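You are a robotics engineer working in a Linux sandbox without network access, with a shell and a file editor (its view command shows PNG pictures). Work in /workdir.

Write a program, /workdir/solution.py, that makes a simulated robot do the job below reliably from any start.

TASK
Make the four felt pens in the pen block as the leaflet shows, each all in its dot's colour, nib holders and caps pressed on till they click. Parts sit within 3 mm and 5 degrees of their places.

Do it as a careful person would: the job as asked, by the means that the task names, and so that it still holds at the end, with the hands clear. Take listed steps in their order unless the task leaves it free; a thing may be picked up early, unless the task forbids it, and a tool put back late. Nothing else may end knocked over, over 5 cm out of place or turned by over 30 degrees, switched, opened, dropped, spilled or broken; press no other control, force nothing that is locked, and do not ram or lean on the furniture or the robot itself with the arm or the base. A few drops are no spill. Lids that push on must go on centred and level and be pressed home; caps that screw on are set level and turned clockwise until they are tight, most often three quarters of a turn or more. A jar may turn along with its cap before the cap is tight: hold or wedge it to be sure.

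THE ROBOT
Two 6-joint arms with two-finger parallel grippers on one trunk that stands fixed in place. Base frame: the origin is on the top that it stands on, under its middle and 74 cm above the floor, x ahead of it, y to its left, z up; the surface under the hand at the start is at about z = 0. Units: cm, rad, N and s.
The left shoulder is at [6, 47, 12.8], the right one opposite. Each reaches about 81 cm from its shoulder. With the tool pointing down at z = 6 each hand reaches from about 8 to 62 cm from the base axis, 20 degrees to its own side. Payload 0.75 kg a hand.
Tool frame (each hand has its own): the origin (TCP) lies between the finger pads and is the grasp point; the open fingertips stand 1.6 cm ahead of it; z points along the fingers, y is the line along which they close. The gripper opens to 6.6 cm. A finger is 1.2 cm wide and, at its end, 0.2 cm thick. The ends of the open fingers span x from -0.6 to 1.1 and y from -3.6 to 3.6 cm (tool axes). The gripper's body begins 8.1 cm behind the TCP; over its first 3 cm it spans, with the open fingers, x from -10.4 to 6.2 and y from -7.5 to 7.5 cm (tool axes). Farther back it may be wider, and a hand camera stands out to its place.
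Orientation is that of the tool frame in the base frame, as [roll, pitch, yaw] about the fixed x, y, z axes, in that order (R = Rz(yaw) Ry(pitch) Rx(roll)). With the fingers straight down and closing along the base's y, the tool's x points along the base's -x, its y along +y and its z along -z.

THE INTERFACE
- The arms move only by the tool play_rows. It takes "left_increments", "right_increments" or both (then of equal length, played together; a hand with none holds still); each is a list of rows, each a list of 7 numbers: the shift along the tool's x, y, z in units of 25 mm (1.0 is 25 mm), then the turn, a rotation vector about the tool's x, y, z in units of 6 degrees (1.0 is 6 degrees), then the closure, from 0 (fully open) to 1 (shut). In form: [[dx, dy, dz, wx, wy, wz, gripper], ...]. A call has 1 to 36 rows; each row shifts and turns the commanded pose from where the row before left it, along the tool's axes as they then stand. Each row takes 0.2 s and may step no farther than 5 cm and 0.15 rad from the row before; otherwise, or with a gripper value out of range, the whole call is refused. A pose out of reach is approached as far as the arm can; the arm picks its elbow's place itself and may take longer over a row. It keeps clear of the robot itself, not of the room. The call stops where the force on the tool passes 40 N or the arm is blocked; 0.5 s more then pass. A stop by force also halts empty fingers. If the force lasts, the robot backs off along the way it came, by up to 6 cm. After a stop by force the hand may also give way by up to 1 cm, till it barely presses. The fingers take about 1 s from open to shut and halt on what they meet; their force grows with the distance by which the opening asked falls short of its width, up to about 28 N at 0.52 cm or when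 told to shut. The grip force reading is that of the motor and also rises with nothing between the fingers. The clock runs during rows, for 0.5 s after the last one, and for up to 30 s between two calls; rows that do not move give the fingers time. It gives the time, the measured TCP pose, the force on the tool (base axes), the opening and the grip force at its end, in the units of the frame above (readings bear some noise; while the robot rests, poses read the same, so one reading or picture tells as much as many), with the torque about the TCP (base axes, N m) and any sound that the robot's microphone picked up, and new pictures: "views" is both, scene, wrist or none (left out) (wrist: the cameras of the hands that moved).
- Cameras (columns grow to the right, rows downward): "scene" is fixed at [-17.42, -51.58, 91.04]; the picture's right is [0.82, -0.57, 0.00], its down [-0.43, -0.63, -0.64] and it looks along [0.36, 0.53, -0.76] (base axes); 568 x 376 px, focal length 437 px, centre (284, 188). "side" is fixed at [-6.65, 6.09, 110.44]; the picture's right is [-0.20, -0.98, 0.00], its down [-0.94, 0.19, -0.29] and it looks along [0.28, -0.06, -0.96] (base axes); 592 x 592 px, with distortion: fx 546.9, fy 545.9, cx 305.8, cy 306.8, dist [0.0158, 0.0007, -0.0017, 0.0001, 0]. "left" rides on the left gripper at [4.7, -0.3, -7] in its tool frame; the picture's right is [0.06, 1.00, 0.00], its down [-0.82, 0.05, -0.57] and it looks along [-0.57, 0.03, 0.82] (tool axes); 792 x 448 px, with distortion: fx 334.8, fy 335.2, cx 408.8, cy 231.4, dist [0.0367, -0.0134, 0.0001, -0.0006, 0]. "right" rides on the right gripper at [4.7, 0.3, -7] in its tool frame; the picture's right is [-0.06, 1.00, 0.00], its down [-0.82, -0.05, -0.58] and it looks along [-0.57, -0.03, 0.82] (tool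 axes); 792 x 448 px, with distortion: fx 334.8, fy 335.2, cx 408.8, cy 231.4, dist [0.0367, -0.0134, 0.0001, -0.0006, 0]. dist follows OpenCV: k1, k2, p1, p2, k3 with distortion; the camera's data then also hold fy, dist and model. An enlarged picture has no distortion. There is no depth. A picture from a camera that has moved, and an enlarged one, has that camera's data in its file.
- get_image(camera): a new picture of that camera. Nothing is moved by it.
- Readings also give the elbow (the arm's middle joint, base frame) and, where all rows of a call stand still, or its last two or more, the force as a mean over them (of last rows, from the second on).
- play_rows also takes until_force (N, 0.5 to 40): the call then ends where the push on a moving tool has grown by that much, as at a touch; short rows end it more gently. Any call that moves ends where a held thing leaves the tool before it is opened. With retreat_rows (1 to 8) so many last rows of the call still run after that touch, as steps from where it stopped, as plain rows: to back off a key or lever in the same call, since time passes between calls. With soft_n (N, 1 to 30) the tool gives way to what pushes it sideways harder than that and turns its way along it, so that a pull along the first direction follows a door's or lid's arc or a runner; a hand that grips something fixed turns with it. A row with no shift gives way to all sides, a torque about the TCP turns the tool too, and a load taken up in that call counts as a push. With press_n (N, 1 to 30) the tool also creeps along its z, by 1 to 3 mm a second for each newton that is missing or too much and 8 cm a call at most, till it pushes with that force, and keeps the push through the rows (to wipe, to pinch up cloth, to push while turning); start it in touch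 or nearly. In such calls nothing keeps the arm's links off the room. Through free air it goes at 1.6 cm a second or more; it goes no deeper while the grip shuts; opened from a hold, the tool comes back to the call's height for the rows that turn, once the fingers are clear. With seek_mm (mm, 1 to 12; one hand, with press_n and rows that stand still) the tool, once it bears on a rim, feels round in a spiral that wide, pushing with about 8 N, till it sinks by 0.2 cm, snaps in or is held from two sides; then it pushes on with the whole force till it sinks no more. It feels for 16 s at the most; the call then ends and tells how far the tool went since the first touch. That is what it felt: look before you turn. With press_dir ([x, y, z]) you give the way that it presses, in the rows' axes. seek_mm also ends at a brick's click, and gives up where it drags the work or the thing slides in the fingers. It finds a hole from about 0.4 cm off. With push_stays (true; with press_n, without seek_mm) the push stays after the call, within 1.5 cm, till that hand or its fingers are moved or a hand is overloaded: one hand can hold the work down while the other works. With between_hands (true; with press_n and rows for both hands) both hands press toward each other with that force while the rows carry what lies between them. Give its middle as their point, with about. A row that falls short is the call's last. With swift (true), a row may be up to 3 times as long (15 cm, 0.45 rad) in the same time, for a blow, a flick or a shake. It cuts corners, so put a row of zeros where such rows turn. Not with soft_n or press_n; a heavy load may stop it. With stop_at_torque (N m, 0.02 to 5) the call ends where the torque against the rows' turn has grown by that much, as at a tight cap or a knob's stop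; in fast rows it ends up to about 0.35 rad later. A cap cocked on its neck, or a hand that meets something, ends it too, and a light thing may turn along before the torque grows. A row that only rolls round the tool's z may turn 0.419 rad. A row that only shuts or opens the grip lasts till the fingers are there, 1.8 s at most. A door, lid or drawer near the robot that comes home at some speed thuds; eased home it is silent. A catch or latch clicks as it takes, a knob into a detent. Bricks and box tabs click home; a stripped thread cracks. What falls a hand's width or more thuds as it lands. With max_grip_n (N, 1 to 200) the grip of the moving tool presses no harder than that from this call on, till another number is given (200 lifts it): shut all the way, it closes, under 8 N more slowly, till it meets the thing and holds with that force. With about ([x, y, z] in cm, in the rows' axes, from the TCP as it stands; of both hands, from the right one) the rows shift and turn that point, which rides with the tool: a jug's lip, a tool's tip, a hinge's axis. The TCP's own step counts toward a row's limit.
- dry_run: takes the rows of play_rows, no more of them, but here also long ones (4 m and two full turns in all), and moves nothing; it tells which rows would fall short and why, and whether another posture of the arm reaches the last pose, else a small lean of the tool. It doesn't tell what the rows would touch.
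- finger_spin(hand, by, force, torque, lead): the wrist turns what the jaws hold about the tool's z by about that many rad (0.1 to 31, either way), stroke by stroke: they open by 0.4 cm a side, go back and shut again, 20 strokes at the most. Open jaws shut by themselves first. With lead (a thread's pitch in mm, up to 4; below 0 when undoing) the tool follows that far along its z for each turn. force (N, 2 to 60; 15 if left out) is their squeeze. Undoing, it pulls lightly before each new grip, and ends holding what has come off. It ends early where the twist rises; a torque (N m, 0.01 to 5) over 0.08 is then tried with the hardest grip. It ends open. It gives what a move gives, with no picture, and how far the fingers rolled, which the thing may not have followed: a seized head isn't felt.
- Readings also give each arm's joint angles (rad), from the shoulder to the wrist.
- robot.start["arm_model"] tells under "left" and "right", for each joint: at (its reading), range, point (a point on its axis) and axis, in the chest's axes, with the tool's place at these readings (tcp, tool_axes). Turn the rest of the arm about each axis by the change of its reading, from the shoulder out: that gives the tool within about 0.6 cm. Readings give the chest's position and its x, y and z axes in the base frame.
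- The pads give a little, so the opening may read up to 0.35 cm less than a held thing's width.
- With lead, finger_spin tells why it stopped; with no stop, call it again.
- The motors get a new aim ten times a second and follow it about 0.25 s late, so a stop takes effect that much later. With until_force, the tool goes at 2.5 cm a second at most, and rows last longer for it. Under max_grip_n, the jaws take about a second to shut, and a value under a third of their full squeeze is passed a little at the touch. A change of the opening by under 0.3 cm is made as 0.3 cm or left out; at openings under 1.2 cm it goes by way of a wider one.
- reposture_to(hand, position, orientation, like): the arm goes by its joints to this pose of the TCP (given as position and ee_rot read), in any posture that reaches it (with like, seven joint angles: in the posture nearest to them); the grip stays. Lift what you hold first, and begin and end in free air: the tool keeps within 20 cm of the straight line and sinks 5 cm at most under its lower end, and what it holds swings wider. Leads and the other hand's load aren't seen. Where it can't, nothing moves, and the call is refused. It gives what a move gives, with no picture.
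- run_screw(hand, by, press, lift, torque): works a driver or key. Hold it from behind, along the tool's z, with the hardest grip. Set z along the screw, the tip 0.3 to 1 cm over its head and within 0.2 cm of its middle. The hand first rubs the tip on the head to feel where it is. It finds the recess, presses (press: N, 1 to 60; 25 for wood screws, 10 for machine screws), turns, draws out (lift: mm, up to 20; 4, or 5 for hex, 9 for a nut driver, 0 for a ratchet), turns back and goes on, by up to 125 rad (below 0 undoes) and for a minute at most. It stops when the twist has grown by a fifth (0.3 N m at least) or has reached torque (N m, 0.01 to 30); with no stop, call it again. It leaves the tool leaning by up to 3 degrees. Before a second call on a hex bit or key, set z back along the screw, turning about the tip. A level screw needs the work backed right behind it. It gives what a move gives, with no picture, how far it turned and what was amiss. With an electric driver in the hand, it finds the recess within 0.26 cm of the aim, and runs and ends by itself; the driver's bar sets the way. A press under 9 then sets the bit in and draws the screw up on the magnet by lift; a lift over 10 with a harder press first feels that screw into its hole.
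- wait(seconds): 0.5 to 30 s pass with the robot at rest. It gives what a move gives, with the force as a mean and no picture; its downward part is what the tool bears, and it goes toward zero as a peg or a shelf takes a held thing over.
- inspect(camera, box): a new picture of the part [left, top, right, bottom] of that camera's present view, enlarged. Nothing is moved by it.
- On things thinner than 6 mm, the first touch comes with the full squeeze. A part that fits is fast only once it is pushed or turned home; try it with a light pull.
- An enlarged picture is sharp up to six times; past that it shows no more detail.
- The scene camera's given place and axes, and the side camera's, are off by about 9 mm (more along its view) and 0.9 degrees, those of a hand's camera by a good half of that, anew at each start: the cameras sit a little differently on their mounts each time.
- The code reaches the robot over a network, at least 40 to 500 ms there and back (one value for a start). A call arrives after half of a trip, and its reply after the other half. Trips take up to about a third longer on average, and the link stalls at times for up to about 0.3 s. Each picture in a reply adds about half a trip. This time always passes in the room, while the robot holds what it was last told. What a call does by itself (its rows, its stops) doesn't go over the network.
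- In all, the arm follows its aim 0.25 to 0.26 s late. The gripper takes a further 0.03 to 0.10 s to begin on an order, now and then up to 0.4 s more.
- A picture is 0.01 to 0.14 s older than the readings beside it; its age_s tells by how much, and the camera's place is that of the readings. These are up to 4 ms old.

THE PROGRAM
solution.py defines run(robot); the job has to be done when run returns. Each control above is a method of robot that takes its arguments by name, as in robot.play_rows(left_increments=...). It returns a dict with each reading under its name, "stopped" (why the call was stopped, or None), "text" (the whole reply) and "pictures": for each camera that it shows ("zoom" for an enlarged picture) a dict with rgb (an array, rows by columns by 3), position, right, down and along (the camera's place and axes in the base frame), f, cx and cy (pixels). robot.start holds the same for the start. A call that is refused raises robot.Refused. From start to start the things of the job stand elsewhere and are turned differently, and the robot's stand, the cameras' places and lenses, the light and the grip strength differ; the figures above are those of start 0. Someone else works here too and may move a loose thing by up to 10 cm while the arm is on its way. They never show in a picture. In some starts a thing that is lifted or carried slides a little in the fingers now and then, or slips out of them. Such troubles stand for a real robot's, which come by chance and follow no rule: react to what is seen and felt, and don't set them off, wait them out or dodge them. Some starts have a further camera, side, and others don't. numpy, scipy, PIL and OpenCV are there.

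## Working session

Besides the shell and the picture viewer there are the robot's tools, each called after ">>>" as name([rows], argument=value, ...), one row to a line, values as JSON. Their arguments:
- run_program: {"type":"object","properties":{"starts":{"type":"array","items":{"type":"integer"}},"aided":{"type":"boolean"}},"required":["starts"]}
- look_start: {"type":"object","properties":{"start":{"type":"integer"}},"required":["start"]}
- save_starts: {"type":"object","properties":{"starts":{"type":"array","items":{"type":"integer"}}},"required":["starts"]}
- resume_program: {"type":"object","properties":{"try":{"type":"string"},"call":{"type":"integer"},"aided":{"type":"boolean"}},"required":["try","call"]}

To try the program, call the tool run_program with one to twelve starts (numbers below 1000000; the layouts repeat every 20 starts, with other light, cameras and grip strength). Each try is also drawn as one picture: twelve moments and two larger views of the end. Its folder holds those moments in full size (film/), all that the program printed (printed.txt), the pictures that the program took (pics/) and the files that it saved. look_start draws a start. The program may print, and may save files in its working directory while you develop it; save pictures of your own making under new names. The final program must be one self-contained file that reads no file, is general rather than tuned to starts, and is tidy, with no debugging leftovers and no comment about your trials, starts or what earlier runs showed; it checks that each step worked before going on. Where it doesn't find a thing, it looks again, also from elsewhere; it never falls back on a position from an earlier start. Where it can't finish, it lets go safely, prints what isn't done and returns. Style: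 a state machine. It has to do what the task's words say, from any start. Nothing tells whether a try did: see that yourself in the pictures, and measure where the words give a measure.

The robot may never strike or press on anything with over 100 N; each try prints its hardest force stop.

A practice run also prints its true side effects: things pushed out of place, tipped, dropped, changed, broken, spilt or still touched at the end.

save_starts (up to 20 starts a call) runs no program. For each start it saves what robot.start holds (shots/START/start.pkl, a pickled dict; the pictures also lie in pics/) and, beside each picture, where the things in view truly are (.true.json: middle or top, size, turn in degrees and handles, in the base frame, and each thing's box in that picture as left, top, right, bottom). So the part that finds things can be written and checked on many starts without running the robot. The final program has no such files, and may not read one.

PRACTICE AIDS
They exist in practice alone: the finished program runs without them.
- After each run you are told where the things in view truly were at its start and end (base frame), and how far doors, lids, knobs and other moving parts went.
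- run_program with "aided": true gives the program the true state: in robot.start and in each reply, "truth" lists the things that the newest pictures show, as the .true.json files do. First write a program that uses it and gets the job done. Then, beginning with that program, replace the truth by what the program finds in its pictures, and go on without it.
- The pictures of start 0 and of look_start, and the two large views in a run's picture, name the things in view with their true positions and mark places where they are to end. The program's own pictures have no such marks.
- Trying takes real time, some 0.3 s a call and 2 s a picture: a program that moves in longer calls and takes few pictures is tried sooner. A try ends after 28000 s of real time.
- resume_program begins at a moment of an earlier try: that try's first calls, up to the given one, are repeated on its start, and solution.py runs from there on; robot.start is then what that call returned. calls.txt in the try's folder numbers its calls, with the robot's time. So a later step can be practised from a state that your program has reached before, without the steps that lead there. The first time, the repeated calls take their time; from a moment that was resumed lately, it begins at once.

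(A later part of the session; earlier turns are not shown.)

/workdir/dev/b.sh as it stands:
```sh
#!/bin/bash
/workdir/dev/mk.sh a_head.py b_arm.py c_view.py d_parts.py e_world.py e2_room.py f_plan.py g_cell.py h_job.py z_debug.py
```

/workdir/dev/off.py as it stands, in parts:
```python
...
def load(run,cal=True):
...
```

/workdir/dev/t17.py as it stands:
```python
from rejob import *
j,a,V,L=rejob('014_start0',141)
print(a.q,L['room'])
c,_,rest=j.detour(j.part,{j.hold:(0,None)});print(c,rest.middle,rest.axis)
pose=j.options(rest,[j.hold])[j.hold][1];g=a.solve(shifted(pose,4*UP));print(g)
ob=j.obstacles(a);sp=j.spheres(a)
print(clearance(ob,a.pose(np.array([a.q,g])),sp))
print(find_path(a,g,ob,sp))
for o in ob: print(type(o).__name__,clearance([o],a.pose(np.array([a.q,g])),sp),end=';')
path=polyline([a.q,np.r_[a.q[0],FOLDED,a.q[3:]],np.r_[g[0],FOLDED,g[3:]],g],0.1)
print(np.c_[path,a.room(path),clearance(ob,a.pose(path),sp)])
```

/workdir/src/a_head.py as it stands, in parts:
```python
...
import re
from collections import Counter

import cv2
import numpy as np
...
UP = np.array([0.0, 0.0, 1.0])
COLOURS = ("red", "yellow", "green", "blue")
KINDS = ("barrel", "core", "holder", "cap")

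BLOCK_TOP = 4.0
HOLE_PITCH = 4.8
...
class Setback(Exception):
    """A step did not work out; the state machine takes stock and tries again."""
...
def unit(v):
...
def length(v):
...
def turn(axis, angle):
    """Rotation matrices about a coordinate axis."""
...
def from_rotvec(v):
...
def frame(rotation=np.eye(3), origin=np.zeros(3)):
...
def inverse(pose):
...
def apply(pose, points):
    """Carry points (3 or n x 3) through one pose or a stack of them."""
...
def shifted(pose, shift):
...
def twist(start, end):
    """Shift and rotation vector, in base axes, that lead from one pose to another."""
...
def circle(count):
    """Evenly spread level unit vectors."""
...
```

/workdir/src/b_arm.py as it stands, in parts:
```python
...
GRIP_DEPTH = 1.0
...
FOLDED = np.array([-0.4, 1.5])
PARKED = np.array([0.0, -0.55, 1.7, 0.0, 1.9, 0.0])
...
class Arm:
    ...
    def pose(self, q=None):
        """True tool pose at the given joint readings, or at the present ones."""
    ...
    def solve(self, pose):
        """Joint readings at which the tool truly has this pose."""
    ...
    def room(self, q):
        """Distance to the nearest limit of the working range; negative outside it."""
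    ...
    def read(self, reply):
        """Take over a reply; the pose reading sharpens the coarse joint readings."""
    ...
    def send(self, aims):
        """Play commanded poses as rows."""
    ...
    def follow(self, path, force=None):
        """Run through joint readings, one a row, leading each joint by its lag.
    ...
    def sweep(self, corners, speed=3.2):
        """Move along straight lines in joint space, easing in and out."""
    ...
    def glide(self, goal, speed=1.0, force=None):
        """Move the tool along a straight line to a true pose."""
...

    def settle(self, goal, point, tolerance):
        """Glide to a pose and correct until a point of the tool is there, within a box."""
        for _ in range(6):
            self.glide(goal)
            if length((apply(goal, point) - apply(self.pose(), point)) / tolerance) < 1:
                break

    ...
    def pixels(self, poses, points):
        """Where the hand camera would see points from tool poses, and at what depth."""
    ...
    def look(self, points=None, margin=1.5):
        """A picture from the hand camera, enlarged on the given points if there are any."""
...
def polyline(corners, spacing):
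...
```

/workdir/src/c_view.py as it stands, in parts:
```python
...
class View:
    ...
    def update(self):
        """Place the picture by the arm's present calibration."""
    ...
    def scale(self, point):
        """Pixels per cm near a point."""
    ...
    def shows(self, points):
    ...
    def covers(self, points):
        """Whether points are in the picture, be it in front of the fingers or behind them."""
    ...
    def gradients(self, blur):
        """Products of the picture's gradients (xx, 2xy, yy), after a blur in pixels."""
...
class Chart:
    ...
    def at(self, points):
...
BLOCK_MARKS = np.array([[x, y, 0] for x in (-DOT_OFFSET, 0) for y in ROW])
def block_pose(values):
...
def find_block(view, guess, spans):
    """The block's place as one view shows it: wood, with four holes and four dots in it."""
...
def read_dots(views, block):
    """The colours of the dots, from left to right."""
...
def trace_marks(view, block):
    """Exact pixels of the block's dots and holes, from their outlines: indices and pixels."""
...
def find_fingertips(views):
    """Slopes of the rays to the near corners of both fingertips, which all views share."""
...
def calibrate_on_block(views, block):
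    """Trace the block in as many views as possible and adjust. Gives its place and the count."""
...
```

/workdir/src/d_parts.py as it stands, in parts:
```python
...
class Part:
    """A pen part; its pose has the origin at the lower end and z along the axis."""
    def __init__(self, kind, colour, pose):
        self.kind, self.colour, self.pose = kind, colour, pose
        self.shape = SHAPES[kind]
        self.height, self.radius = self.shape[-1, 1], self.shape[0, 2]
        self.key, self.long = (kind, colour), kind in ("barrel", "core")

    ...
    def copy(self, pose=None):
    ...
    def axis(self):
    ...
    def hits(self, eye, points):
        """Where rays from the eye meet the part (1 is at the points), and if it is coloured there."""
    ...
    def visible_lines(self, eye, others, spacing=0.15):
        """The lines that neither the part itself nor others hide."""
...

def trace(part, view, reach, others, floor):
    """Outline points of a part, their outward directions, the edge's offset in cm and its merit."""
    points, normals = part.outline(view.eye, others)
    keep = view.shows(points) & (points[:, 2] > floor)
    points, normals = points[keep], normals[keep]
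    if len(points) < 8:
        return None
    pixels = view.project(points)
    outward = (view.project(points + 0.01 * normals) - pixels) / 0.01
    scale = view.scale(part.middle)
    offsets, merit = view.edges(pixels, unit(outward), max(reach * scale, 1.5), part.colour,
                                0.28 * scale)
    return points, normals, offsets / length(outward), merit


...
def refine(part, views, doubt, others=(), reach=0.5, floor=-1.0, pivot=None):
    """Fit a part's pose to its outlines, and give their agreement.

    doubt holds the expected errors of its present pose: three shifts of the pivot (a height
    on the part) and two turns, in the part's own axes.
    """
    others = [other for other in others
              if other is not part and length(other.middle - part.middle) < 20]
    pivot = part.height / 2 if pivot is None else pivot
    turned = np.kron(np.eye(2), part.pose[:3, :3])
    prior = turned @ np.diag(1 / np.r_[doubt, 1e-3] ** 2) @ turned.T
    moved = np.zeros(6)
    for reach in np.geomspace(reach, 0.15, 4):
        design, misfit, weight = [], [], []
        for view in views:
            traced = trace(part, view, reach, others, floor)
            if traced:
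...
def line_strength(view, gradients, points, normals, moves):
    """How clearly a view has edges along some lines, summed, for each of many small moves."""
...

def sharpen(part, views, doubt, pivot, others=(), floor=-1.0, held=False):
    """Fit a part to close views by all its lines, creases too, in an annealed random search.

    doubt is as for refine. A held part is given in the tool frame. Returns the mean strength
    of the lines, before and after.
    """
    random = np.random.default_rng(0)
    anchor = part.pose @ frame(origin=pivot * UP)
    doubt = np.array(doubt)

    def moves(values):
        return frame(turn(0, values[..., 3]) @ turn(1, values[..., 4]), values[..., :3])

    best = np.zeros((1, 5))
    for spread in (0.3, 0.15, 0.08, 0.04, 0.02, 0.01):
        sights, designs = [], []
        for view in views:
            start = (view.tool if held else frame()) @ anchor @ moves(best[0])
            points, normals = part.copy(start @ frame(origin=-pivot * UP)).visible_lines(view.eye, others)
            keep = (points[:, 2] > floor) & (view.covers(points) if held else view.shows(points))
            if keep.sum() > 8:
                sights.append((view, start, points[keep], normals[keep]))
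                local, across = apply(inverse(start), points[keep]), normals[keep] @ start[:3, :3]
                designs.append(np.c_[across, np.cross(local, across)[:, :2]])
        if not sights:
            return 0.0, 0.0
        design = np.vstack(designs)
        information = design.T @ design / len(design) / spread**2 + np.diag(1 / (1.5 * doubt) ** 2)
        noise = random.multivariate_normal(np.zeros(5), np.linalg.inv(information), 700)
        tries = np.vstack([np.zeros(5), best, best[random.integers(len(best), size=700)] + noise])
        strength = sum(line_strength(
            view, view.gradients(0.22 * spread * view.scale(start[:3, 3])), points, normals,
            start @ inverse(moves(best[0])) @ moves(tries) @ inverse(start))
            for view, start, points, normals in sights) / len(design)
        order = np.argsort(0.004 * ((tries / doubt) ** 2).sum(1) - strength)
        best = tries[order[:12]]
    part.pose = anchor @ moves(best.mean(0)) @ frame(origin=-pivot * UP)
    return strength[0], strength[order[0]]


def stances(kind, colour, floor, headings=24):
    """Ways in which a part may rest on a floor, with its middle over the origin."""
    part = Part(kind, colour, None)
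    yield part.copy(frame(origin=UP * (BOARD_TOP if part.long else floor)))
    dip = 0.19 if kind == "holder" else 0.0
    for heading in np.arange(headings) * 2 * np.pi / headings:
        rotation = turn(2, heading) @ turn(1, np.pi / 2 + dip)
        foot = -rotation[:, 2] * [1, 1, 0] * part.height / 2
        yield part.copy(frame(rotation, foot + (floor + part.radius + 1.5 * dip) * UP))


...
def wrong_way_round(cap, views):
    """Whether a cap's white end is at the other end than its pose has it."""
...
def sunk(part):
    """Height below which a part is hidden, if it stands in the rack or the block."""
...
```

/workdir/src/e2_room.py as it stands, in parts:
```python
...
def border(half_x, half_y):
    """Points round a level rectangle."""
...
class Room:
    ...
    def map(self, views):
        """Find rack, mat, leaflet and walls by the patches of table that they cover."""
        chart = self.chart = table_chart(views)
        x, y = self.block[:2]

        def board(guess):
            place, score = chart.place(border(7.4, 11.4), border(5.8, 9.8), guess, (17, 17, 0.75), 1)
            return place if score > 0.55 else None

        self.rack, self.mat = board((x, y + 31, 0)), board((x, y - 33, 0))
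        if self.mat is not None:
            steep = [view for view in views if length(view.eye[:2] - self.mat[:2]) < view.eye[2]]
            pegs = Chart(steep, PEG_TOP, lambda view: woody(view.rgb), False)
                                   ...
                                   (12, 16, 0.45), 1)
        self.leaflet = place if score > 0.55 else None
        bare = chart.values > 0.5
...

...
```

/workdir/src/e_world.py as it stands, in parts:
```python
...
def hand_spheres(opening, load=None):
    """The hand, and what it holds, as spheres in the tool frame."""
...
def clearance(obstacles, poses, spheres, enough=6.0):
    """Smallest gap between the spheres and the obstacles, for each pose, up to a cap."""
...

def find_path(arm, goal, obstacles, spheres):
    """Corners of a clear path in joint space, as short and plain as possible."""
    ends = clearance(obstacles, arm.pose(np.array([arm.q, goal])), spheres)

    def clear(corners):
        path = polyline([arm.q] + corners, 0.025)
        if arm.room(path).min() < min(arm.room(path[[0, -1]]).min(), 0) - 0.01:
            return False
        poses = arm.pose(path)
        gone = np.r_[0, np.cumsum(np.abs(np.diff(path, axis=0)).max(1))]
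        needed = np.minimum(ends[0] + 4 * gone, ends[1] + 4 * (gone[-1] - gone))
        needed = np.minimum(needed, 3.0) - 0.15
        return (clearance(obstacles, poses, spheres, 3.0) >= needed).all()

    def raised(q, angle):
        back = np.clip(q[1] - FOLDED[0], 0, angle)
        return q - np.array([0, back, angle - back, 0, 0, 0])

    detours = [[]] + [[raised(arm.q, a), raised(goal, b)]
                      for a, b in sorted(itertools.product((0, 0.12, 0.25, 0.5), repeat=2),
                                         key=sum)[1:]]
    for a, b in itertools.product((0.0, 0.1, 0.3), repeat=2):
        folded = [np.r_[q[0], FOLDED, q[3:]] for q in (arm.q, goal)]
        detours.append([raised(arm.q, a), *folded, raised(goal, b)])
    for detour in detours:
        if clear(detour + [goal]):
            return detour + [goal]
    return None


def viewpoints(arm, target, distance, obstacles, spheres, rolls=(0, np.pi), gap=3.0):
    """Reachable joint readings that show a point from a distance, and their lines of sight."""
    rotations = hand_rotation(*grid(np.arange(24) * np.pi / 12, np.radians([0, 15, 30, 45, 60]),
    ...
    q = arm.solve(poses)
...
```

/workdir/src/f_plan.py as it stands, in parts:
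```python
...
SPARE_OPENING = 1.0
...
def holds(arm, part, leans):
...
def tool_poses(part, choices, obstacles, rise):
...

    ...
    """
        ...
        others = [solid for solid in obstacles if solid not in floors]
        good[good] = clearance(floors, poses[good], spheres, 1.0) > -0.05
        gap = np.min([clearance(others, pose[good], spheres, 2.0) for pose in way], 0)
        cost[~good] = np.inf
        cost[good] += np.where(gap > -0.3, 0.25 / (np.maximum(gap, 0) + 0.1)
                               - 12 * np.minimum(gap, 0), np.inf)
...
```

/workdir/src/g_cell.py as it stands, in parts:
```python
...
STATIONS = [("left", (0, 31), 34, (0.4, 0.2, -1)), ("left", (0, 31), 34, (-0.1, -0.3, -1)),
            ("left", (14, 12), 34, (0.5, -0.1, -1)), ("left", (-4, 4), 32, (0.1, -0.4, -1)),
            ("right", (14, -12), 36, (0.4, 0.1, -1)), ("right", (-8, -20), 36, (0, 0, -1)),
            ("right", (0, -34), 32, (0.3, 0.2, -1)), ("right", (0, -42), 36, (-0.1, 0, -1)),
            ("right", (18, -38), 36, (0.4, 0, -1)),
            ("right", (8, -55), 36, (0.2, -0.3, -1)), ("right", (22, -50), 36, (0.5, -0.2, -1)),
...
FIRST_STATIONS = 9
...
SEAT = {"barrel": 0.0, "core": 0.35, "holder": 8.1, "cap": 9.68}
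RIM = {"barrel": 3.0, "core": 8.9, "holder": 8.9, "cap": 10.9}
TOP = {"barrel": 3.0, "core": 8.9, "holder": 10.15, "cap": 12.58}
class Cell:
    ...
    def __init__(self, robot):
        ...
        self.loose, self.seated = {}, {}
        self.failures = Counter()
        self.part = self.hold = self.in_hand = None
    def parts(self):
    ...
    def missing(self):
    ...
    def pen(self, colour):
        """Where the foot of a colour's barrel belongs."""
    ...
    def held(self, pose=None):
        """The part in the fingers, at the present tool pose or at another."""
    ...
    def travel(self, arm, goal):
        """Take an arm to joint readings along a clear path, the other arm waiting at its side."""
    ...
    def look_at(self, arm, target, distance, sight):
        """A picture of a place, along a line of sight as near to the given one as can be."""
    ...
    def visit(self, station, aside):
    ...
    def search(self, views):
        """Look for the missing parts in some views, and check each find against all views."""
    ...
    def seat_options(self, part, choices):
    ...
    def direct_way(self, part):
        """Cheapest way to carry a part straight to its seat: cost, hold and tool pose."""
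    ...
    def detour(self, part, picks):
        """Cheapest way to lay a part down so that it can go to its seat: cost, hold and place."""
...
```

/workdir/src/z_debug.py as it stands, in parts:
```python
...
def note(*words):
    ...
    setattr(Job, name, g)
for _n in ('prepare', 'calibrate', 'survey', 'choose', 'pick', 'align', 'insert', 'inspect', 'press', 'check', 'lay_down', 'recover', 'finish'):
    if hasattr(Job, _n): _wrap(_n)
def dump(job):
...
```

```bash
cd /workdir/dev; cat > t18.py <<'EOF'
from rejob import *
L,arms,V=load('/workdir/runs/014_start0')
SN=(0.15,0.03,0.15,0.015,0.05)
A=[];B=[]
for i,v in enumerate(V[:131]):
    if v.tag=='pick' and V[i+1].tag!='pick':
        key=v.meta['part'];parts=[Part(*p) for p in V[i-1].meta['parts']];part,=[p for p in parts if p.key==key];others=[p for p in parts if p is not part and length(p.middle-part.middle)<20]
        nx=V[i+1];ih=nx.meta['in_hand'];held=Part(*key,ih);h=apply(inverse(ih),UP)[2];sharpen(held,[nx],SN,h,held=True)
        mv=[m for m in L['moves'] if m['v']==i+1 and m['tag']=='pick']
        # tool pose when the grip shut
        k=[n for n,m in enumerate(mv) if len(m['aims'])==1][0];tool=v.arm.pose(mv[k+1]['q']);tool0=v.arm.pose(mv[k]['q0'])
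        # spin the part so that its y is the tool's
        z=part.axis;y=unit(tool[:3,1]-z*(tool[:3,1]@z));y=y*np.sign(ih[1,1]);part.pose=frame(np.c_[np.cross(y,z),y,z],part.at(0))
        doubt=(0.4,0.4,0.15,0.01,0.01) if part.standing else (0.15,0.4,0.4,0.1,0.06)
        a=part.copy();refine(a,[V[i-1],v],doubt,others,0.6,sunk(a))
        b=a.copy();s=sharpen(b,[V[i-1],v],(0.2,0.2,0.2,0.015,0.015) if part.standing else (0.2,0.2,0.2,0.04,0.04),h,others,sunk(b))
        e=lambda p:apply(inverse(tool0),p.at(h))-held.at(h)
        A.append(e(a));B.append(e(b))
        print(i,part,'%.2f %.2f'%s,e(a),e(b),'closing moved',(inverse(tool0)@tool)[:3,3])
print(np.mean(A,0),np.std(A,0),np.mean(B,0),np.std(B,0))
for i,v in enumerate(V[:131]):
    if v.tag=='check':
        key=v.meta['part'];parts=[Part(*p) for p in v.meta['parts']];t=v.meta['target']
        a=Part(*key,frame(origin=t+SEAT[key[0]]*UP));a0=a.copy();fl=t[2]+(9.0 if key[0]=='core' else 3.2);pv=a.height-1
        refine(a,[v],(0.2,0.2,0.3,0.015,0.015),parts,0.5,fl);b=a.copy();s=sharpen(b,[v],(0.2,0.2,0.2,0.015,0.015),pv,[p for p in parts if length(p.middle-a.middle)<20],fl)
        print(i,a,'%.2f %.2f'%s,a.at(pv)-a0.at(pv),b.at(pv)-a0.at(pv))
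    if v.tag=='align' and V[i+1].tag=='insert' and v.meta['part'][0]!='barrel':
        key=v.meta['part'];parts=[Part(*p) for p in v.meta['parts']];a,=[p for p in parts if p.key==('barrel',key[1])];others=[p for p in parts if p is not a and p.key!=key and length(p.middle-a.middle)<20];a0=a.copy()
        refine(a,[V[i-1],v],(0.3,0.3,0.15,0.015,0.015),others,0.6,4.2,8.9);b=a.copy();s=sharpen(b,[V[i-1],v],(0.2,0.2,0.2,0.015,0.015),8.9,others,4.2)
        print('  pen',i,key,'%.2f %.2f'%s,a.at(8.9)-a0.at(8.9),b.at(8.9)-a0.at(8.9))
EOF
python3 t18.py
```

```text
27 blue barrel 0.54 0.69 [-0.05 -0.04  0.17] [ 0.07 -0.07  0.01] closing moved [ 0.04 -0.06  0.04]
33 green barrel 0.59 0.62 [0.00 0.02 0.14] [0.04 0.02 0.04] closing moved [-0.01 -0.00  0.06]
39 yellow barrel 0.53 0.62 [-0.01 -0.05  0.22] [ 0.01 -0.07  0.04] closing moved [-0.05 -0.02  0.08]
45 red barrel 0.55 0.57 [0.04 0.03 0.03] [0.02 0.04 0.04] closing moved [-0.04  0.00  0.06]
51 blue core 0.79 0.79 [ 0.03 -0.02 -0.04] [ 0.02 -0.02 -0.02] closing moved [-0.03  0.02  0.03]
79 green core 0.71 0.73 [0.05 0.08 0.01] [ 0.08  0.08 -0.05] closing moved [-0.02 -0.01  0.04]
85 yellow core 0.72 0.72 [ 0.08  0.04 -0.02] [ 0.07  0.04 -0.00] closing moved [0.02 0.01 0.10]
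91 red core 0.78 0.78 [ 0.10 -0.06 -0.06] [ 0.09 -0.05 -0.05] closing moved [-0.01 -0.01  0.03]
97 red holder 0.72 0.74 [-0.00 -0.02  0.08] [ 0.01 -0.01  0.04] closing moved [-0.07 -0.05  0.04]
103 green holder 0.52 0.61 [-0.01  0.07  0.18] [0.05 0.08 0.00] closing moved [-0.01  0.01  0.08]
110 blue holder 0.57 0.57 [ 0.11 -0.01  0.12] [ 0.11 -0.01  0.11] closing moved [ 0.02 -0.01  0.05]
113 blue holder 0.68 0.68 [0.04 0.26 0.20] [0.03 0.26 0.21] closing moved [ 0.09 -0.30 -0.03]
123 yellow holder 0.65 0.65 [ 0.09  0.05 -0.02] [ 0.09  0.04 -0.02] closing moved [0.03 0.04 0.03]
126 yellow holder 0.75 0.75 [ 0.10 -0.26  0.14] [ 0.11 -0.26  0.13] closing moved [-0.02 -0.43  0.07]
[0.04 0.01 0.08] [0.05 0.11 0.09] [0.06 0.00 0.03] [0.04 0.11 0.07]
31 blue barrel 0.55 0.69 [-0.06  0.05 -0.22] [-0.01 -0.00 -0.08]
37 green barrel 0.55 0.71 [ 0.08  0.07 -0.34] [ 0.08 -0.01 -0.19]
43 yellow barrel 0.63 0.67 [ 0.02  0.01 -0.14] [ 0.02  0.00 -0.11]
49 red barrel 0.66 0.70 [-0.05  0.08 -0.16] [-0.05  0.09 -0.15]
  pen 53 ('core', 'blue') 0.66 0.73 [ 0.06  0.00 -0.17] [ 0.06 -0.02 -0.06]
  pen 63 ('core', 'blue') 0.71 0.74 [ 0.09  0.04 -0.14] [ 0.09  0.04 -0.05]
  pen 73 ('core', 'blue') 0.70 0.74 [ 0.10  0.06 -0.11] [ 0.10  0.05 -0.02]
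77 blue core 0.64 0.66 [-0.11 -0.12  0.21] [-0.13 -0.15  0.18]
  pen 81 ('core', 'green') 0.69 0.73 [ 0.04 -0.09 -0.08] [ 0.05 -0.09 -0.00]
83 green core 0.55 0.57 [-0.04  0.19  0.13] [-0.05  0.20  0.08]
  pen 87 ('core', 'yellow') 0.73 0.77 [-0.04 -0.00 -0.09] [-0.00 -0.02  0.08]
89 yellow core 0.58 0.59 [0.04 0.07 0.05] [ 0.06  0.07 -0.04]
  pen 93 ('core', 'red') 0.74 0.74 [-0.06  0.03 -0.15] [-0.06  0.03 -0.15]
95 red core 0.57 0.57 [-0.06  0.04  0.14] [-0.08  0.05  0.07]
  pen 99 ('holder', 'red') 0.63 0.64 [-0.12  0.20 -0.17] [-0.11  0.23 -0.11]
101 red holder 0.65 0.65 [ 0.11 -0.21 -0.06] [ 0.11 -0.22 -0.06]
  pen 105 ('holder', 'green') 0.65 0.67 [-0.10  0.06 -0.07] [-0.10  0.05  0.03]
108 green holder 0.48 0.62 [ 0.11  0.02 -0.10] [ 0.07  0.10 -0.00]
  pen 115 ('holder', 'blue') 0.65 0.67 [-0.15  0.00 -0.21] [-0.13 -0.01 -0.25]
121 blue holder 0.58 0.66 [0.19 0.09 0.03] [0.23 0.06 0.06]
  pen 128 ('holder', 'yellow') 0.71 0.72 [-0.15  0.06 -0.02] [-0.15  0.07 -0.05]
```

```bash
cd /workdir/src; cp -r /workdir/src /workdir/dev/src_v2; python3 - <<'EOF'
import re
def sub(f,a,b,cnt=1):
    s=open(f).read()
    assert a in s,(f,a[:60])
    open(f,'w').write(s.replace(a,b,cnt))
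def between(f,a,b,new):
    s=open(f).read();i=s.index(a);j=s.index(b,i) if b else len(s)
    open(f,'w').write(s[:i]+new+s[j:])

between('e_world.py','def find_path','def viewpoints','''def find_path(arm, goal, obstacles, spheres):
    """Corners of a clear path in joint space, as short and plain as possible."""
    ends = np.array([arm.q, goal])
    gaps = clearance(obstacles, arm.pose(ends), spheres)
    least_room = min(arm.room(ends).min(), 0) - 0.01

    def clear(corners, slope, slack):
        """The gap asked for grows with the distance from the ends, at the given slope."""
        path = polyline(corners, 0.025)
        needed = np.minimum((gaps + slope * np.abs(path[:, None] - ends).max(-1)).min(1), 3.0)
        return (arm.room(path).min() > least_room
                and (clearance(obstacles, arm.pose(path), spheres, 3.0) > needed - slack).all())

    def exits(q):
        """Ways into the open: upward, back along the fingers, and on to the folded arm."""
        pose = arm.pose(q)
        ways = [[q]] + [[q, arm.solve(shifted(pose, rise * UP))] for rise in (4, 8, 14)]
        back = shifted(pose, -4 * pose[:3, 2])
        ways += [[q, arm.solve(back), arm.solve(shifted(back, rise * UP))] for rise in (2, 8)]
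        return ways + [way + [np.r_[way[-1][0], FOLDED, way[-1][3:]]] for way in ways]

    for demands in ((4.0, 0.15), (1.5, 0.4), (0.5, 0.8)):
        first, last = ([way for way in exits(q) if clear(way, *demands)] for q in ends)
        pairs = sorted(itertools.product(first, last), key=lambda pair: length(
            np.diff(pair[0] + pair[1][::-1], axis=0) * [3, 3, 3, 1, 1, 0.5]).sum())
        for out, home in pairs:
            if clear([out[-1], home[-1]], *demands):
                return out[1:] + home[::-1]
    return None


''')

between('d_parts.py','def sharpen','def stances','''def sharpen(part, views, doubt, pivot, others=(), floor=-1.0, held=False):
    """Fit a part to close views by all its lines, creases too, in an annealed random search.

    doubt is as for refine. A held part is given in the tool frame. Returns the mean strength
    of the lines.
    """
    random = np.random.default_rng(0)
    others, doubt = neighbours(part, others), np.array(doubt)
    anchor, back = part.pose @ frame(origin=pivot * UP), frame(origin=-pivot * UP)

    def moves(values):
        return frame(turn(0, values[..., 3]) @ turn(1, values[..., 4]), values[..., :3])

    best = np.zeros((1, 5))
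    for spread in (0.3, 0.15, 0.08, 0.04, 0.02, 0.01):
        sights, designs = [], []
        for view in views:
            start = (view.tool if held else frame()) @ anchor @ moves(best[0])
            points, normals = part.copy(start @ back).visible_lines(view.eye, others)
            keep = (points[:, 2] > floor) & (view.covers(points) if held else view.shows(points))
            if keep.sum() > 8:
                sights.append((view, start, points[keep], normals[keep]))
                local, across = apply(inverse(start), points[keep]), normals[keep] @ start[:3, :3]
                designs.append(np.c_[across, np.cross(local, across)[:, :2]])
        if not sights:
            return 0.0
        design = np.vstack(designs)
        information = design.T @ design / len(design) / spread**2 + np.diag(1 / (1.5 * doubt) ** 2)
        noise = random.multivariate_normal(np.zeros(5), np.linalg.inv(information), 700)
        tries = np.vstack([best, best[random.integers(len(best), size=700)] + noise])
        strength = sum(line_strength(
            view, view.gradients(0.22 * spread * view.scale(start[:3, 3])), points, normals,
            start @ inverse(moves(best[0])) @ moves(tries) @ inverse(start))
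            for view, start, points, normals in sights) / len(design)
        order = np.argsort(0.004 * ((tries / doubt) ** 2).sum(1) - strength)
        best = tries[order[:12]]
    part.pose = anchor @ moves(best.mean(0)) @ back
    return strength[order[0]]


''')
sub('d_parts.py','''    others = [other for other in others
              if other is not part and length(other.middle - part.middle) < 20]
''','''    others = neighbours(part, others)
''')
sub('d_parts.py','def trace(part','''def neighbours(part, others):
    return [other for other in others
            if other.key != part.key and length(other.middle - part.middle) < 20]


def trace(part''')
sub('b_arm.py','''    def settle(self, goal, point, tolerance):
        """Glide to a pose and correct until a point of the tool is there, within a box."""
        for _ in range(6):''','''    def settle(self, goal, point, tolerance, tries=6):
        """Glide to a pose and correct until a point of the tool is there, within a box."""
        for _ in range(tries):''')
sub('f_plan.py','''        good[good] = clearance(floors, poses[good], spheres, 1.0) > -0.05
        gap = np.min([clearance(others, pose[good], spheres, 2.0) for pose in way], 0)
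        cost[~good] = np.inf
''','''        height = clearance(floors, poses[good], spheres, 0.2)
        cost[good] += np.where(height > -0.05, 6 * (0.2 - height), np.inf)
        good = np.isfinite(cost)
        gap = np.min([clearance(others, pose[good], spheres, 2.0) for pose in way], 0)
''')
sub('e2_room.py','''        def board(guess):
            place, score = chart.place(border(7.4, 11.4), border(5.8, 9.8), guess, (17, 17, 0.75), 1)
            return place if score > 0.55 else None

        self.rack, self.mat = board((x, y + 31, 0)), board((x, y - 33, 0))
''','''        def board(side, before):
            place, score = chart.place(border(7.4, 11.4), border(5.8, 9.8), (x, y + side, 0),
                                       (17, 17, 0.75), 1)
            return place if score > 0.55 else before

        self.rack, self.mat = board(31, self.rack), board(-33, self.mat)
''')
sub('e2_room.py','self.leaflet = place if score > 0.55 else None','self.leaflet = place if score > 0.55 else self.leaflet')
EOF
cat > h_job.py <<'EOF'
# ---------------------------------------------------------------- the job

PATIENCE = 8
SNUG = (0.15, 0.03, 0.15, 0.015, 0.05)
SLID = (0.5, 0.03, 0.7, 0.015, 0.2)
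UPRIGHT = (0.2, 0.2, 0.2, 0.015, 0.015)
POKES = np.vstack([np.zeros((2, 3)), 0.15 * circle(6), 0.3 * circle(8)])


class Job(Cell):
    """The state machine. Each state is a method that returns the next one."""

    def __init__(self, robot):
        super().__init__(robot)
        self.pick_pose = self.place_pose = self.rest = self.target = None
        self.setbacks = Counter()
        self.surveys = self.inspections = self.retries = 0
        self.clicked = set()

    def run(self):
        state = self.prepare
        while state:
            try:
                state = state()
            except Setback as setback:
                note("SETBACK", setback)
                print(f"Setback: {setback}.")
                key = self.part and self.part.key
                self.setbacks[key] += 1
                self.failures[key, self.hold and self.hold.style] += 1
                self.retries += 1
                give_up = self.setbacks.total() > 3 * PATIENCE or self.retries > PATIENCE
                state = None if give_up else self.recover
        self.finish()

    # ---- getting to know the table

    def prepare(self):
        """Raise both arms and find the block."""
        for arm in self.arms.values():
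            arm.sweep([np.r_[arm.q[0], FOLDED, arm.q[3:]], PARKED])
            arm.anchor()
        for name, y in (("left", -2), ("right", -8), ("left", 8), ("right", -18)):
            view = self.look_at(self.arms[name], [30, y, 4], 37, [0.4, 0, -1])
            self.room.block = view and find_block(view, (30, -5, 0), (14, 26, 0.3))
            if self.room.block is not None:
                return self.calibrate
        raise Setback("the pen block is not to be seen")

    def calibrate(self):
        """Look at the block from many sides to learn where hands and cameras truly are."""
        views = []
        for arm in self.arms.values():
            target = apply(block_pose(self.room.block), [-1.2, 0, 0])
            q, lines = viewpoints(arm, target, 26, self.obstacles(arm), self.spheres(arm),
                                  np.arange(8) * np.pi / 4, 4.0)
            q = q[(lines[:, 2] < -0.7) & (np.abs(q[:, 3]) < 1.8)]
            chosen = [q[np.argmin(np.abs(q[:, 3:] - [0, 1.2, 0]).sum(1))]]
            while len(chosen) < 8:
                apart = length((q[:, None] - np.array(chosen)) * [2, 1.5, 1.5, 1, 1, 0.5]).min(1)
                chosen.append(q[np.argmax(apart)])
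            own = []
            while chosen:
                self.travel(arm, chosen.pop(np.argmin([np.abs(c - arm.q).max() for c in chosen])))
                own.append(arm.look())
            arm.fingertips = find_fingertips(own)
            views += own
        for _ in range(3):
            self.room.block, count = calibrate_on_block(views, self.room.block)
        if count < 11:
            raise Setback("the arms could not be calibrated")
        self.views += views
        for view in self.views:
            view.update()
        self.dots = read_dots(views, self.room.block)
        return self.survey

    def survey(self):
        """Look over the table, from other places each time, until all parts are found."""
        aside = np.zeros(3) if not self.surveys else 3 * turn(2, 2.4 * self.surveys)[:, 0]
        self.surveys += 1
        for station in STATIONS[:FIRST_STATIONS]:
            self.visit(station, aside)
        self.room.map(self.views)
        self.loose = {}
        if self.surveys > 1:
            self.review_pens()
        self.search(self.views[::-1])
        for station in STATIONS[FIRST_STATIONS:]:
            if self.missing():
                self.visit(station, aside)
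                self.search(self.views[-1:])
        note("found", self.missing(), self.room.rack, self.room.mat, self.room.leaflet, self.room.walls)
        return self.choose

    def review_pens(self):
        """Look at the pens: strike off what has gone, and note what was left on them."""
        views = []
        for name, side in (("left", -0.5), ("right", 0.5)):
            middle = np.r_[self.room.block[:2], 9.0]
            views.append(self.look_at(self.arms[name], middle, 26, [1, side, -0.9]))
        views = [view for view in views if view]
        for colour in COLOURS:
            below = True
            for index, kind in enumerate(KINDS):
                key = kind, colour
                covered = kind != "barrel" and any((later, colour) in self.seated
                                                   for later in KINDS[index + 1:])
                if below and not covered:
                    seat = self.seat(Part(kind, colour, None))
                    part, score = self.measure_upright(seat, views, seat.height)
                    note("review", part, score, part.middle - seat.middle)
                    below = (score > (0.25 if key in self.seated else 0.55)
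                             and length((part.middle - seat.middle) / [0.6, 0.6, 1.2]) < 1)
                    if below and (part.long or key in self.clicked):
                        self.seated[key] = seat
                    elif below:
                        self.loose[key], below = part, False
                if not below:
                    self.seated.pop(key, None)
                    self.clicked.discard(key)

    def measure_upright(self, part, views, pivot):
        """Fit a part that should stand in or on a pen; gives it and how well the views agree."""
        part = part.copy()
        floor = self.pen(part.colour)[2] + 0.2 + RIM["core" if part.kind == "core" else "barrel"]
        score = refine(part, views, (0.3, 0.3, 0.3, 0.015, 0.015), self.parts(), 0.6, floor, pivot)
        sharpen(part, views, UPRIGHT, pivot, self.parts(), floor)
        return part, score

    # ---- taking a part

    def due(self):
        """The parts of the leaflet's present step, for the pen farthest from their arm first."""
        for kind in KINDS:
            colours = [colour for colour in self.dots if (kind, colour) not in self.seated
                       and all(self.setbacks[any_kind, colour] < PATIENCE for any_kind in KINDS)]
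            if colours:
                order = colours[::-1] if kind in LONG else colours
                return [(kind, colour) for colour in order]
        return []

    def choose(self):
        """Take a part that can go straight to its pen, else one that can be laid down better."""
        self.part = self.hold = self.rest = None
        self.views = []
        due = self.due()
        if not due:
            return self.inspect
        ways = []
        for part in [self.loose[key] for key in due if key in self.loose]:
            ways.append((*self.direct_way(part), part, None))
            if ways[-1][0] < 7:
                break
        else:
            for *_, part, _ in list(ways):
                picks = self.options(part, [hold for arm in self.arms.values()
                                            for hold in holds(arm, part, range(0, 181, 15))])
                cost, hold, rest = self.detour(part, picks)
                cost += 2 + 5 * self.detours[part.key]
                ways.append((cost, hold, hold and picks[hold][1], part, rest))
        cost, *way = min(ways, key=lambda way: way[0], default=(np.inf,))
        note("ways", [round(float(w[0]), 1) for w in ways])
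        if not np.isfinite(cost):
            self.part = Part(*due[0], None)
            self.setbacks[due[0]] += 1
            raise Setback(f"the {self.part} is {'out of reach' if ways else 'not to be seen'}")
        self.hold, self.pick_pose, self.part, self.rest = way
        return self.pick

    def pick(self):
        """Measure the part from two distances, grip it and lift it."""
        arm, part, grip = self.hold.arm, self.part, self.hold.pose
        known = self.pick_pose @ inverse(grip)
        doubt = np.array([0.4, 0.4, 0.3, 0.02, 0.02] if part.standing else [0.3, 0.4, 0.4, 0.1, 0.06])
        arm.grip(2 * part.radius + SPARE_OPENING)
        self.travel(arm, arm.solve(self.pick_pose @ frame(origin=-6 * UP)))
        for closer in (False, True):
            if closer:
                arm.glide(part.pose @ grip @ frame(origin=-2.5 * UP))
            self.views.append(arm.look(part.ends))
            part.pose = known
            score = refine(part, self.views, doubt, self.parts(), 0.6, sunk(part))
            if score < 0.42 or part.kind == "cap" and wrong_way_round(part, self.views):
                note("pick", score)
                raise Setback(f"the {part} is not where it was")
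        strength = sharpen(part, self.views, 0.6 * doubt, self.hold.height, self.parts(), sunk(part))
        note("pick", score, strength, part.middle - part.copy(known).middle, part.axis)
        on_pen = self.on_pen(part)
        if on_pen:
            self.place_pose, self.target = part.pose @ grip, self.measure_pen(self.views)
        self.views = []
        arm.settle(part.pose @ grip, GRIP_DEPTH * UP, 0.13, 3)
        self.in_hand = frame(inverse(grip)[:3, :3], apply(inverse(arm.pose()), part.at(0)) * [1, 0, 1])
        note("settled", apply(inverse(arm.pose()), part.at(0)) - inverse(grip)[:3, 3], arm.load)
        arm.grip(0.0)
        arm.send([arm.aim] * 2)
        if not self.holding():
            raise Setback(f"the {part} is not in the fingers")
        del self.loose[part.key]
        self.retries = 0
        if on_pen:
            self.measure_held(arm.look(self.held().ends))
            return self.insert
        way_out = unit(part.axis * part.axis[2]) if part.standing else UP
        arm.glide(shifted(arm.pose(), 4.0 * way_out), force=0)
        return self.lay_down if self.rest else self.align

    def on_pen(self, part):
        """Whether a holder or cap is so far over its pen that it stays there by itself."""
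        x, y, z = part.at(0) - self.pen(part.colour)
        return not part.long and part.axis[2] > 0.9 and np.hypot(x, y) < 0.8 and 7 < z < TOP[part.kind] - 0.5

    def holding(self):
        return (self.in_hand is not None and self.hold.arm.closure == 1
                and abs(self.hold.arm.opening + 0.17 - 2 * self.part.radius) < 0.55)

    def measure_held(self, view):
        """Find how the part sits in the fingers, searching wider if it has slid; gives how far."""
        if not self.holding():
            raise Setback(f"the {self.part} has left the fingers")
        before = self.part.copy(self.in_hand)
        pivot = apply(inverse(self.in_hand), GRIP_DEPTH * UP)[2]

        def fit(slide, *doubts):
            part = before.copy(before.pose @ frame(origin=slide * UP))
            for doubt in doubts:
                strength = sharpen(part, [view], doubt, pivot - slide, held=True)
            moved = length(part.ends - before.ends).max()
            return strength - 0.02 * moved, moved, part.pose

        fits = [fit(0, SNUG)]
        if fits[0][0] < 0.55 or fits[0][1] > 0.4:
            fits += [fit(slide, SLID, SNUG) for slide in (0, -1, 1)]
        strength, moved, in_hand = max(fits, key=lambda fit: fit[0])
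        note("held", strength, len(fits), twist(frame(), inverse(self.in_hand) @ in_hand)[:5])
        if strength < 0.35:
            raise Setback(f"the {self.part} cannot be made out in the fingers")
        self.in_hand, self.hold.pose = in_hand, inverse(in_hand)
        return moved

    def lay_down(self):
        """Set the part on a free spot, turned so that it can be taken up in a better way."""
        arm = self.hold.arm
        self.detours[self.part.key] += 1
        self.measure_held(arm.look(self.held().ends))
        if self.rest is None or not self.options(self.rest, [self.hold]):
            self.rest = self.detour(self.part, {self.hold: (0, None)})[2] or self.part
        options = self.options(self.rest, [self.hold])
        pose = options[self.hold][1] if options else self.pick_pose
        self.travel(arm, arm.solve(shifted(pose, 4 * UP)))
        arm.glide(shifted(pose, 0.6 * UP))
        arm.glide(shifted(pose, -0.25 * UP), 0.3, force=0)
        if not self.holding():
            raise Setback(f"the {self.part} has left the fingers")
        self.loose[self.part.key] = self.held()
        self.let_go()
        return self.choose

    def let_go(self):
        arm = self.hold.arm
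        arm.grip(2 * self.part.radius + SPARE_OPENING)
        self.in_hand = None
        arm.glide(arm.pose() @ frame(origin=-5 * UP), force=0)

    # ---- fitting it

    def over(self, height):
        """Tool pose that holds the part upright over the target, its lower end at a height."""
        planned = (self.place_pose @ self.in_hand)[:3, :3]
        upright = from_rotvec(np.cross(planned[:, 2], UP)) @ planned
        return frame(upright, self.target + height * UP) @ inverse(self.in_hand)

    def lookouts(self):
        """Two tool poses beside the pen from which the camera sees its top past the held part."""
        arm, kind = self.hold.arm, self.part.kind
        hover = self.over(TOP[kind] + 1.5)
        offsets = np.vstack([radius * circle(16) + rise * UP
                             for radius in (2.0, 3.0, 4.5, 6.0, 8.0) for rise in (0, 2.5)])
        poses = shifted(hover, offsets)
        heights = (3.0,) if kind == "barrel" else (TOP[kind] - 0.5, TOP[kind] - 2.5)
        marks = np.vstack([self.target + 1.2 * circle(8) + height * UP for height in heights])
        rows = arm.pixels(poses, marks)[0][..., 1]
        seen = (rows > 15) & (rows < 185)
        others = [part for part in self.seated.values() if part.colour != self.part.colour]
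        for index, pose in enumerate(poses):
            for part in others + [self.held(pose)]:
                seen[index] &= part.hits(apply(pose, arm.mount[:3, 3]), marks)[0] > 1
        merit = seen.mean(1) - 0.04 * np.abs(offsets).sum(1) - 5 * (arm.room(arm.solve(poses)) < 0)
        obstacles, spheres = self.obstacles(arm), self.spheres(arm)
        needed = min(0.8, clearance(obstacles, hover[None], spheres)[0] - 0.1)
        for share in (0.25, 0.5, 0.75, 1.0):
            merit -= 2 * (clearance(obstacles, shifted(hover, share * offsets), spheres, 1.0) < needed)
        first = np.argmax(merit)
        second = np.argmax(merit + 0.1 * np.minimum(length((offsets - offsets[first])[:, :2]), 4))
        note("lookouts", offsets[first], merit[first], offsets[second], merit[second])
        return poses[second], poses[first]

    def measure_hole(self, views):
        """Where the barrel's foot belongs, from the dots and holes near it."""
        block, foot = block_pose(self.room.block), self.pen(self.part.colour)
        information, pull, count = np.eye(3) / 0.3**2, np.zeros(3), 0
        for view in views:
            for index, pixel in zip(*trace_marks(view, block)):
                mark, ray = apply(block, BLOCK_MARKS[index]), unit(view.ray(pixel))
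                weight = (np.eye(3) - np.outer(ray, ray)) / (0.02 + 0.005 * length(mark - foot)) ** 2
                information += weight
                pull += weight @ (view.eye - mark)
                count += 1
        note("hole", count, np.linalg.solve(information, pull))
        if count < 2:
            raise Setback("the block's holes are not where they were")
        return foot + np.linalg.solve(information, pull)

    def measure_pen(self, views):
        """Where the foot of an upright pen would be whose top is where the views show it."""
        top = self.seated["holder" if self.part.kind == "cap" else "barrel", self.part.colour]
        pivot = RIM[self.part.kind] - SEAT[top.kind]
        top, score = self.measure_upright(top, views, pivot)
        foot = top.at(pivot) - RIM[self.part.kind] * UP
        note("pen", score, foot - self.pen(top.colour), top.axis)
        if score < 0.35:
            raise Setback(f"the {top} is not where it was")
        return foot

    def align(self):
        """Carry the part to its pen and measure both from the posture in which they will meet."""
        arm, kind = self.hold.arm, self.part.kind
        options = self.seat_options(self.part, [self.hold])
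        if not options:
            return self.lay_down
        self.place_pose, self.target = options[self.hold][1], self.pen(self.part.colour)
        views = []
        for pose in self.lookouts():
            if views:
                arm.glide(self.over(TOP[kind] + 1.5))
                arm.glide(pose)
            else:
                self.travel(arm, arm.solve(pose))
            marks = self.target + np.array([[0, 0, TOP[kind]], [0, 0, TOP[kind] - 3]])
            views.append(arm.look(np.vstack([self.held().ends, marks]), 2.0))
            if self.measure_held(views[-1]) > 0.9:
                return self.align
        self.target = self.measure_hole(views) if kind == "barrel" else self.measure_pen(views)
        arm.glide(self.over(TOP[kind] + 1.5))
        arm.glide(self.over(TOP[kind] + 0.7))
        self.measure_held(arm.look(self.held().ends))
        return self.insert

    def tip(self):
        """The held part's lower end, relative to the target."""
        return self.held().at(0) - self.target

    def pass_rim(self, rim, depth):
        """Lower the part past a rim by so much at least, trying round about if it lands on it."""
        arm = self.hold.arm
        for offset in POKES:
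            arm.settle(shifted(self.over(rim + 0.4), offset), self.in_hand[:3, 3], (0.08, 0.08, 0.25), 4)
            above = self.tip() - rim * UP
            arm.glide(shifted(self.over(rim - 0.8), offset), 0.3, force=0)
            note("poke", rim, above, self.tip() - rim * UP, arm.load)
            if self.tip()[2] < rim - depth:
                self.target = self.target + offset
                return
            arm.glide(shifted(self.over(rim + 0.4), offset), 0.6, force=0)
            self.measure_held(arm.look(self.held().ends))
        raise Setback(f"the {self.part} does not go in")

    def insert(self):
        """Start the part into its hole or onto its neck; a holder first has to pass the core."""
        arm, kind = self.hold.arm, self.part.kind
        arm.clicks = 0
        if not self.part.long and not self.on_pen(self.held()):
            self.pass_rim(TOP[kind], 0.38)
        if kind != "cap":
            self.pass_rim(RIM[kind], 0.38 if self.part.long else 0.17)
        return self.lower if self.part.long else self.press

    def lower(self):
        """Let a barrel or core down to the bottom; a core drops the last bit if it is held low."""
        arm, part = self.hold.arm, self.part
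        height = SEAT[part.kind]
        if part.kind == "core":
            fingers = apply(self.hold.pose, hand_spheres(2 * part.radius)[:, :3])
            height = max(height, TOP["core"] + 0.25 - fingers[length(fingers[:, :2]) < 1.6, 2].min())
        arm.glide(self.over(height), 0.7, force=0)
        note("seat", height, self.tip() - height * UP, arm.load)
        if self.tip()[2] > height + 0.6:
            raise Setback(f"the {part} sticks on its way in")
        self.let_go()
        return self.check

    def press(self):
        """Push a holder or cap down harder and harder till it clicks."""
        arm, part = self.hold.arm, self.part
        height = SEAT[part.kind]
        arm.glide(self.over(height), 0.4, force=0)
        note("seat", self.tip() - height * UP, arm.load, arm.clicks)
        for force in (4, 8, 12, 16, 20, 24, 28):
            if arm.clicks or arm.load > 32:
                break
            goal = self.over(min(height, self.tip()[2] - 0.3))
            arm.follow(np.tile(arm.solve(goal), (3, 1)), force)
            note("press", force, self.tip() - height * UP, arm.load, arm.clicks)
        if arm.clicks:
            self.clicked.add(part.key)
        arm.follow(np.tile(arm.q, (2, 1)), 0)
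        if part.key not in self.clicked:
            raise Setback(f"the {part} did not click")
        self.let_go()
        return self.check

    def check(self):
        """See that the part stays where it belongs."""
        due = self.part.copy(frame(origin=self.target + SEAT[self.part.kind] * UP))
        seen, score = self.measure_upright(due, [self.hold.arm.look(due.ends)], due.height - 1)
        note("check", score, seen.middle - due.middle, seen.axis)
        if score < 0.3 or length(seen.middle - due.middle) > 0.7:
            raise Setback(f"the {due} is not in its place")
        self.seated[due.key] = self.seat(due)
        self.retries = 0
        return self.choose

    def inspect(self):
        """A last look at all pens; what is amiss is taken up again."""
        count = len(self.seated)
        self.inspections += 1
        self.review_pens()
        return self.survey if len(self.seated) < count and self.inspections < 3 else None

    # ---- setbacks

    def recover(self):
        """Get the hand free, then go on with the part if it is still held, else look again."""
        if self.room.chart is None:
            return self.prepare
        if self.holding() and not self.on_pen(self.held()):
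            arm, held = self.hold.arm, self.held()
            self.loose.pop(held.key, None)
            x, y, z = held.at(0) - self.pen(held.colour)
            rise = TOP[held.kind] + 1.5 - z if np.hypot(x, y) < 1.5 else 5 - held.ends[:, 2].min()
            if rise > 0:
                arm.glide(shifted(arm.pose(), rise * UP), force=0)
            if self.retries > 1:
                self.rest = None
            return self.lay_down if self.rest or self.retries > 1 else self.align
        if self.in_hand is not None:
            self.let_go()
        self.part = self.hold = None
        self.views = []
        return self.survey

    def set_down(self):
        """Lower what is held till it bears on something, and let go of it."""
        arm = self.hold.arm
        floor = self.pen(self.part.colour)[2] + TOP[self.part.kind]
        for _ in range(40):
            goal = shifted(arm.pose(), -1.0 * UP)
            arm.glide(goal, 0.5, force=0)
            if arm.pose()[2, 3] > goal[2, 3] + 0.5 or self.held().ends[:, 2].min() < min(floor, 0):
                break
        self.let_go()

    def finish(self):
        """Leave the hands empty and clear of the work, and report."""
        steps = [self.lay_down, self.set_down] if self.holding() and not self.on_pen(self.held()) else []
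        for step in steps + [self.let_go]:
            with suppress(Setback):
                if self.in_hand is not None:
                    step()
        for arm in self.arms.values():
            with suppress(Setback):
                self.travel(arm, PARKED)
        undone = [f"{colour} {kind}" for kind in KINDS for colour in COLOURS
                  if (kind, colour) not in self.seated]
        print("Not done: " + ", ".join(undone) if undone else "All four pens are made.")


def run(robot):
    job = Job(robot)
    try:
        job.run()
    finally:
        dump(job)
EOF
python3 - <<'EOF'
def sub(f,a,b,cnt=1):
    s=open(f).read()
    assert a in s,(f,a[:60])
    open(f,'w').write(s.replace(a,b,cnt))
sub('a_head.py','from collections import Counter\n','from collections import Counter\nfrom contextlib import suppress\n')
sub('a_head.py','KINDS = ("barrel", "core", "holder", "cap")\n','KINDS = ("barrel", "core", "holder", "cap")\nLONG = ("barrel", "core")\n')
sub('d_parts.py','kind in ("barrel", "core")','kind in LONG')
sub('g_cell.py','self.failures = Counter()','self.failures, self.detours = Counter(), Counter()')
sub('z_debug.py',"'press', 'check',","'press', 'lower', 'check',")
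EOF
../dev/b.sh; cd ../dev; python3 t17.py | head -5; cat feas.py
```

```text
1999 ../solution.py
[-0.83  0.02  2.10 -1.44  0.60 -1.39] (array([26.07, 37.02,  0.17]), array([ 26.52, -27.78,  -0.00]), array([43.82,  0.27,  0.08]), (np.float64(67.5), np.float64(-63.25)))
4.947024734604875 [16.00 12.77  0.86] [ 0.49  0.85 -0.19]
[-0.94  0.05  2.32 -1.13  0.72  1.93]
[1.32 1.11]
[array([-0.83, -0.05,  2.03, -1.26,  0.64, -1.61]), array([-0.94, -0.13,  2.20, -0.90,  0.90,  1.59]), array([-0.94,  0.05,  2.32, -1.13,  0.72,  1.93])]
from off import *
import time
np.set_printoptions(precision=2,suppress=True,linewidth=200)
LY=pickle.load(open('/workdir/dev/layouts.pkl','rb'))
name={'barrel':'pen barrel','core':'ink core','holder':'nib holder','cap':'jumbo cap'}
class Ch:
    def at(s,p): return np.ones(len(p))
def world(i,rng):
    st=pickle.load(open(f'/workdir/shots/{i}/start.pkl','rb'));J=S.Job(R0(st));R=J.room
    T=truth(i);l=LY[i];R.block=np.r_[l['block'][0]+.7,l['block'][1],4,0];R.leaflet=l['leaflet'];R.mat=l['mat'];R.chart=Ch()
    P=J.loose
    for k in S.KINDS:
        for c in S.COLOURS:
            t=T[c+' '+name[k]];p=S.Part(k,c,None);m=np.array(t['centre'])
            if k in('barrel','core') or m[2]>2.6: p.pose=S.frame(origin=[m[0],m[1],.8])
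            else:
                rot=S.turn(2,rng.uniform(0,6.28))@S.turn(1,np.pi/2+(.19 if k=='holder' else 0))
                p.pose=S.frame(rot,m-rot[:,2]*p.height/2)
                p.pose[2,3]=(1.28 if k=='holder' else 1.05)+(.8 if m[2]>1.4 else 0)
            P[k,c]=p
    xy=np.array([p.middle[:2] for (k,c),p in P.items() if k in('barrel','core')])
    d=np.mean([P['barrel',c].middle-P['core',c].middle for c in S.COLOURS],0)
    R.rack=np.r_[xy.mean(0),np.arctan2(d[1],d[0])];R.walls=(R.block[0]+40.5,R.block[1]-68)
    return J
if __name__=='__main__':
  N=[];S.note=lambda *a:N.append(a)
  for i in map(int,sys.argv[1:]):
    J=world(i,np.random.default_rng(i));out=[];t0=time.time()
    while J.due() and len(out)<24:
        try: J.choose()
        except S.Setback as e:
            out.append('STUCK');k=J.due()[0];J.seated[k]=J.seat(J.loose.pop(k));continue
        h=J.hold;out.append('%s%d%s%.0f%s'%(h.arm.name[0],h.lean,'^' if h.roll else '_',min(N[-1][1]),'*' if J.rest else ''))
        if J.rest: J.loose[J.part.key]=J.rest
        else: J.seated[J.part.key]=J.seat(J.loose.pop(J.part.key))
    print('%2d'%i,J.room.block[:2].round(),' '.join(out),'%.0fs'%(time.time()-t0),flush=True)
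```

```bash
cd /workdir/src; python3 - <<'EOF'
def sub(f,a,b,cnt=1):
    s=open(f).read()
    assert a in s,(f,a[:60])
    open(f,'w').write(s.replace(a,b,cnt))
sub('h_job.py','''            height = max(height, TOP["core"] + 0.25 - fingers[length(fingers[:, :2]) < 1.6, 2].min())
''','''            lowest = fingers[length(fingers[:, :2]) < 1.6, 2].min(initial=part.height)
            height = max(height, TOP["core"] + 0.5 - lowest)
''')
sub('h_job.py','''                       and all(self.setbacks[any_kind, colour] < PATIENCE for any_kind in KINDS)]''',
'''                       and all(spent[any_kind, colour] < PATIENCE for any_kind in KINDS)]''')
sub('h_job.py','''        for kind in KINDS:
            colours = [''','''        spent = self.setbacks + self.detours
        for kind in KINDS:
            colours = [''')
sub('h_job.py','''        floor = self.pen(self.part.colour)[2] + TOP[self.part.kind]
        for _ in range(40):
            goal = shifted(arm.pose(), -1.0 * UP)
            arm.glide(goal, 0.5, force=0)
            if arm.pose()[2, 3] > goal[2, 3] + 0.5 or self.held().ends[:, 2].min() < min(floor, 0):
                break
''','''        while self.held().ends[:, 2].min() > 0:
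            goal = shifted(arm.pose(), -UP)
            arm.glide(goal, 0.5, force=0)
            if arm.pose()[2, 3] > goal[2, 3] + 0.5:
                break
''')
EOF
../dev/b.sh
```

```text
2000 ../solution.py
```

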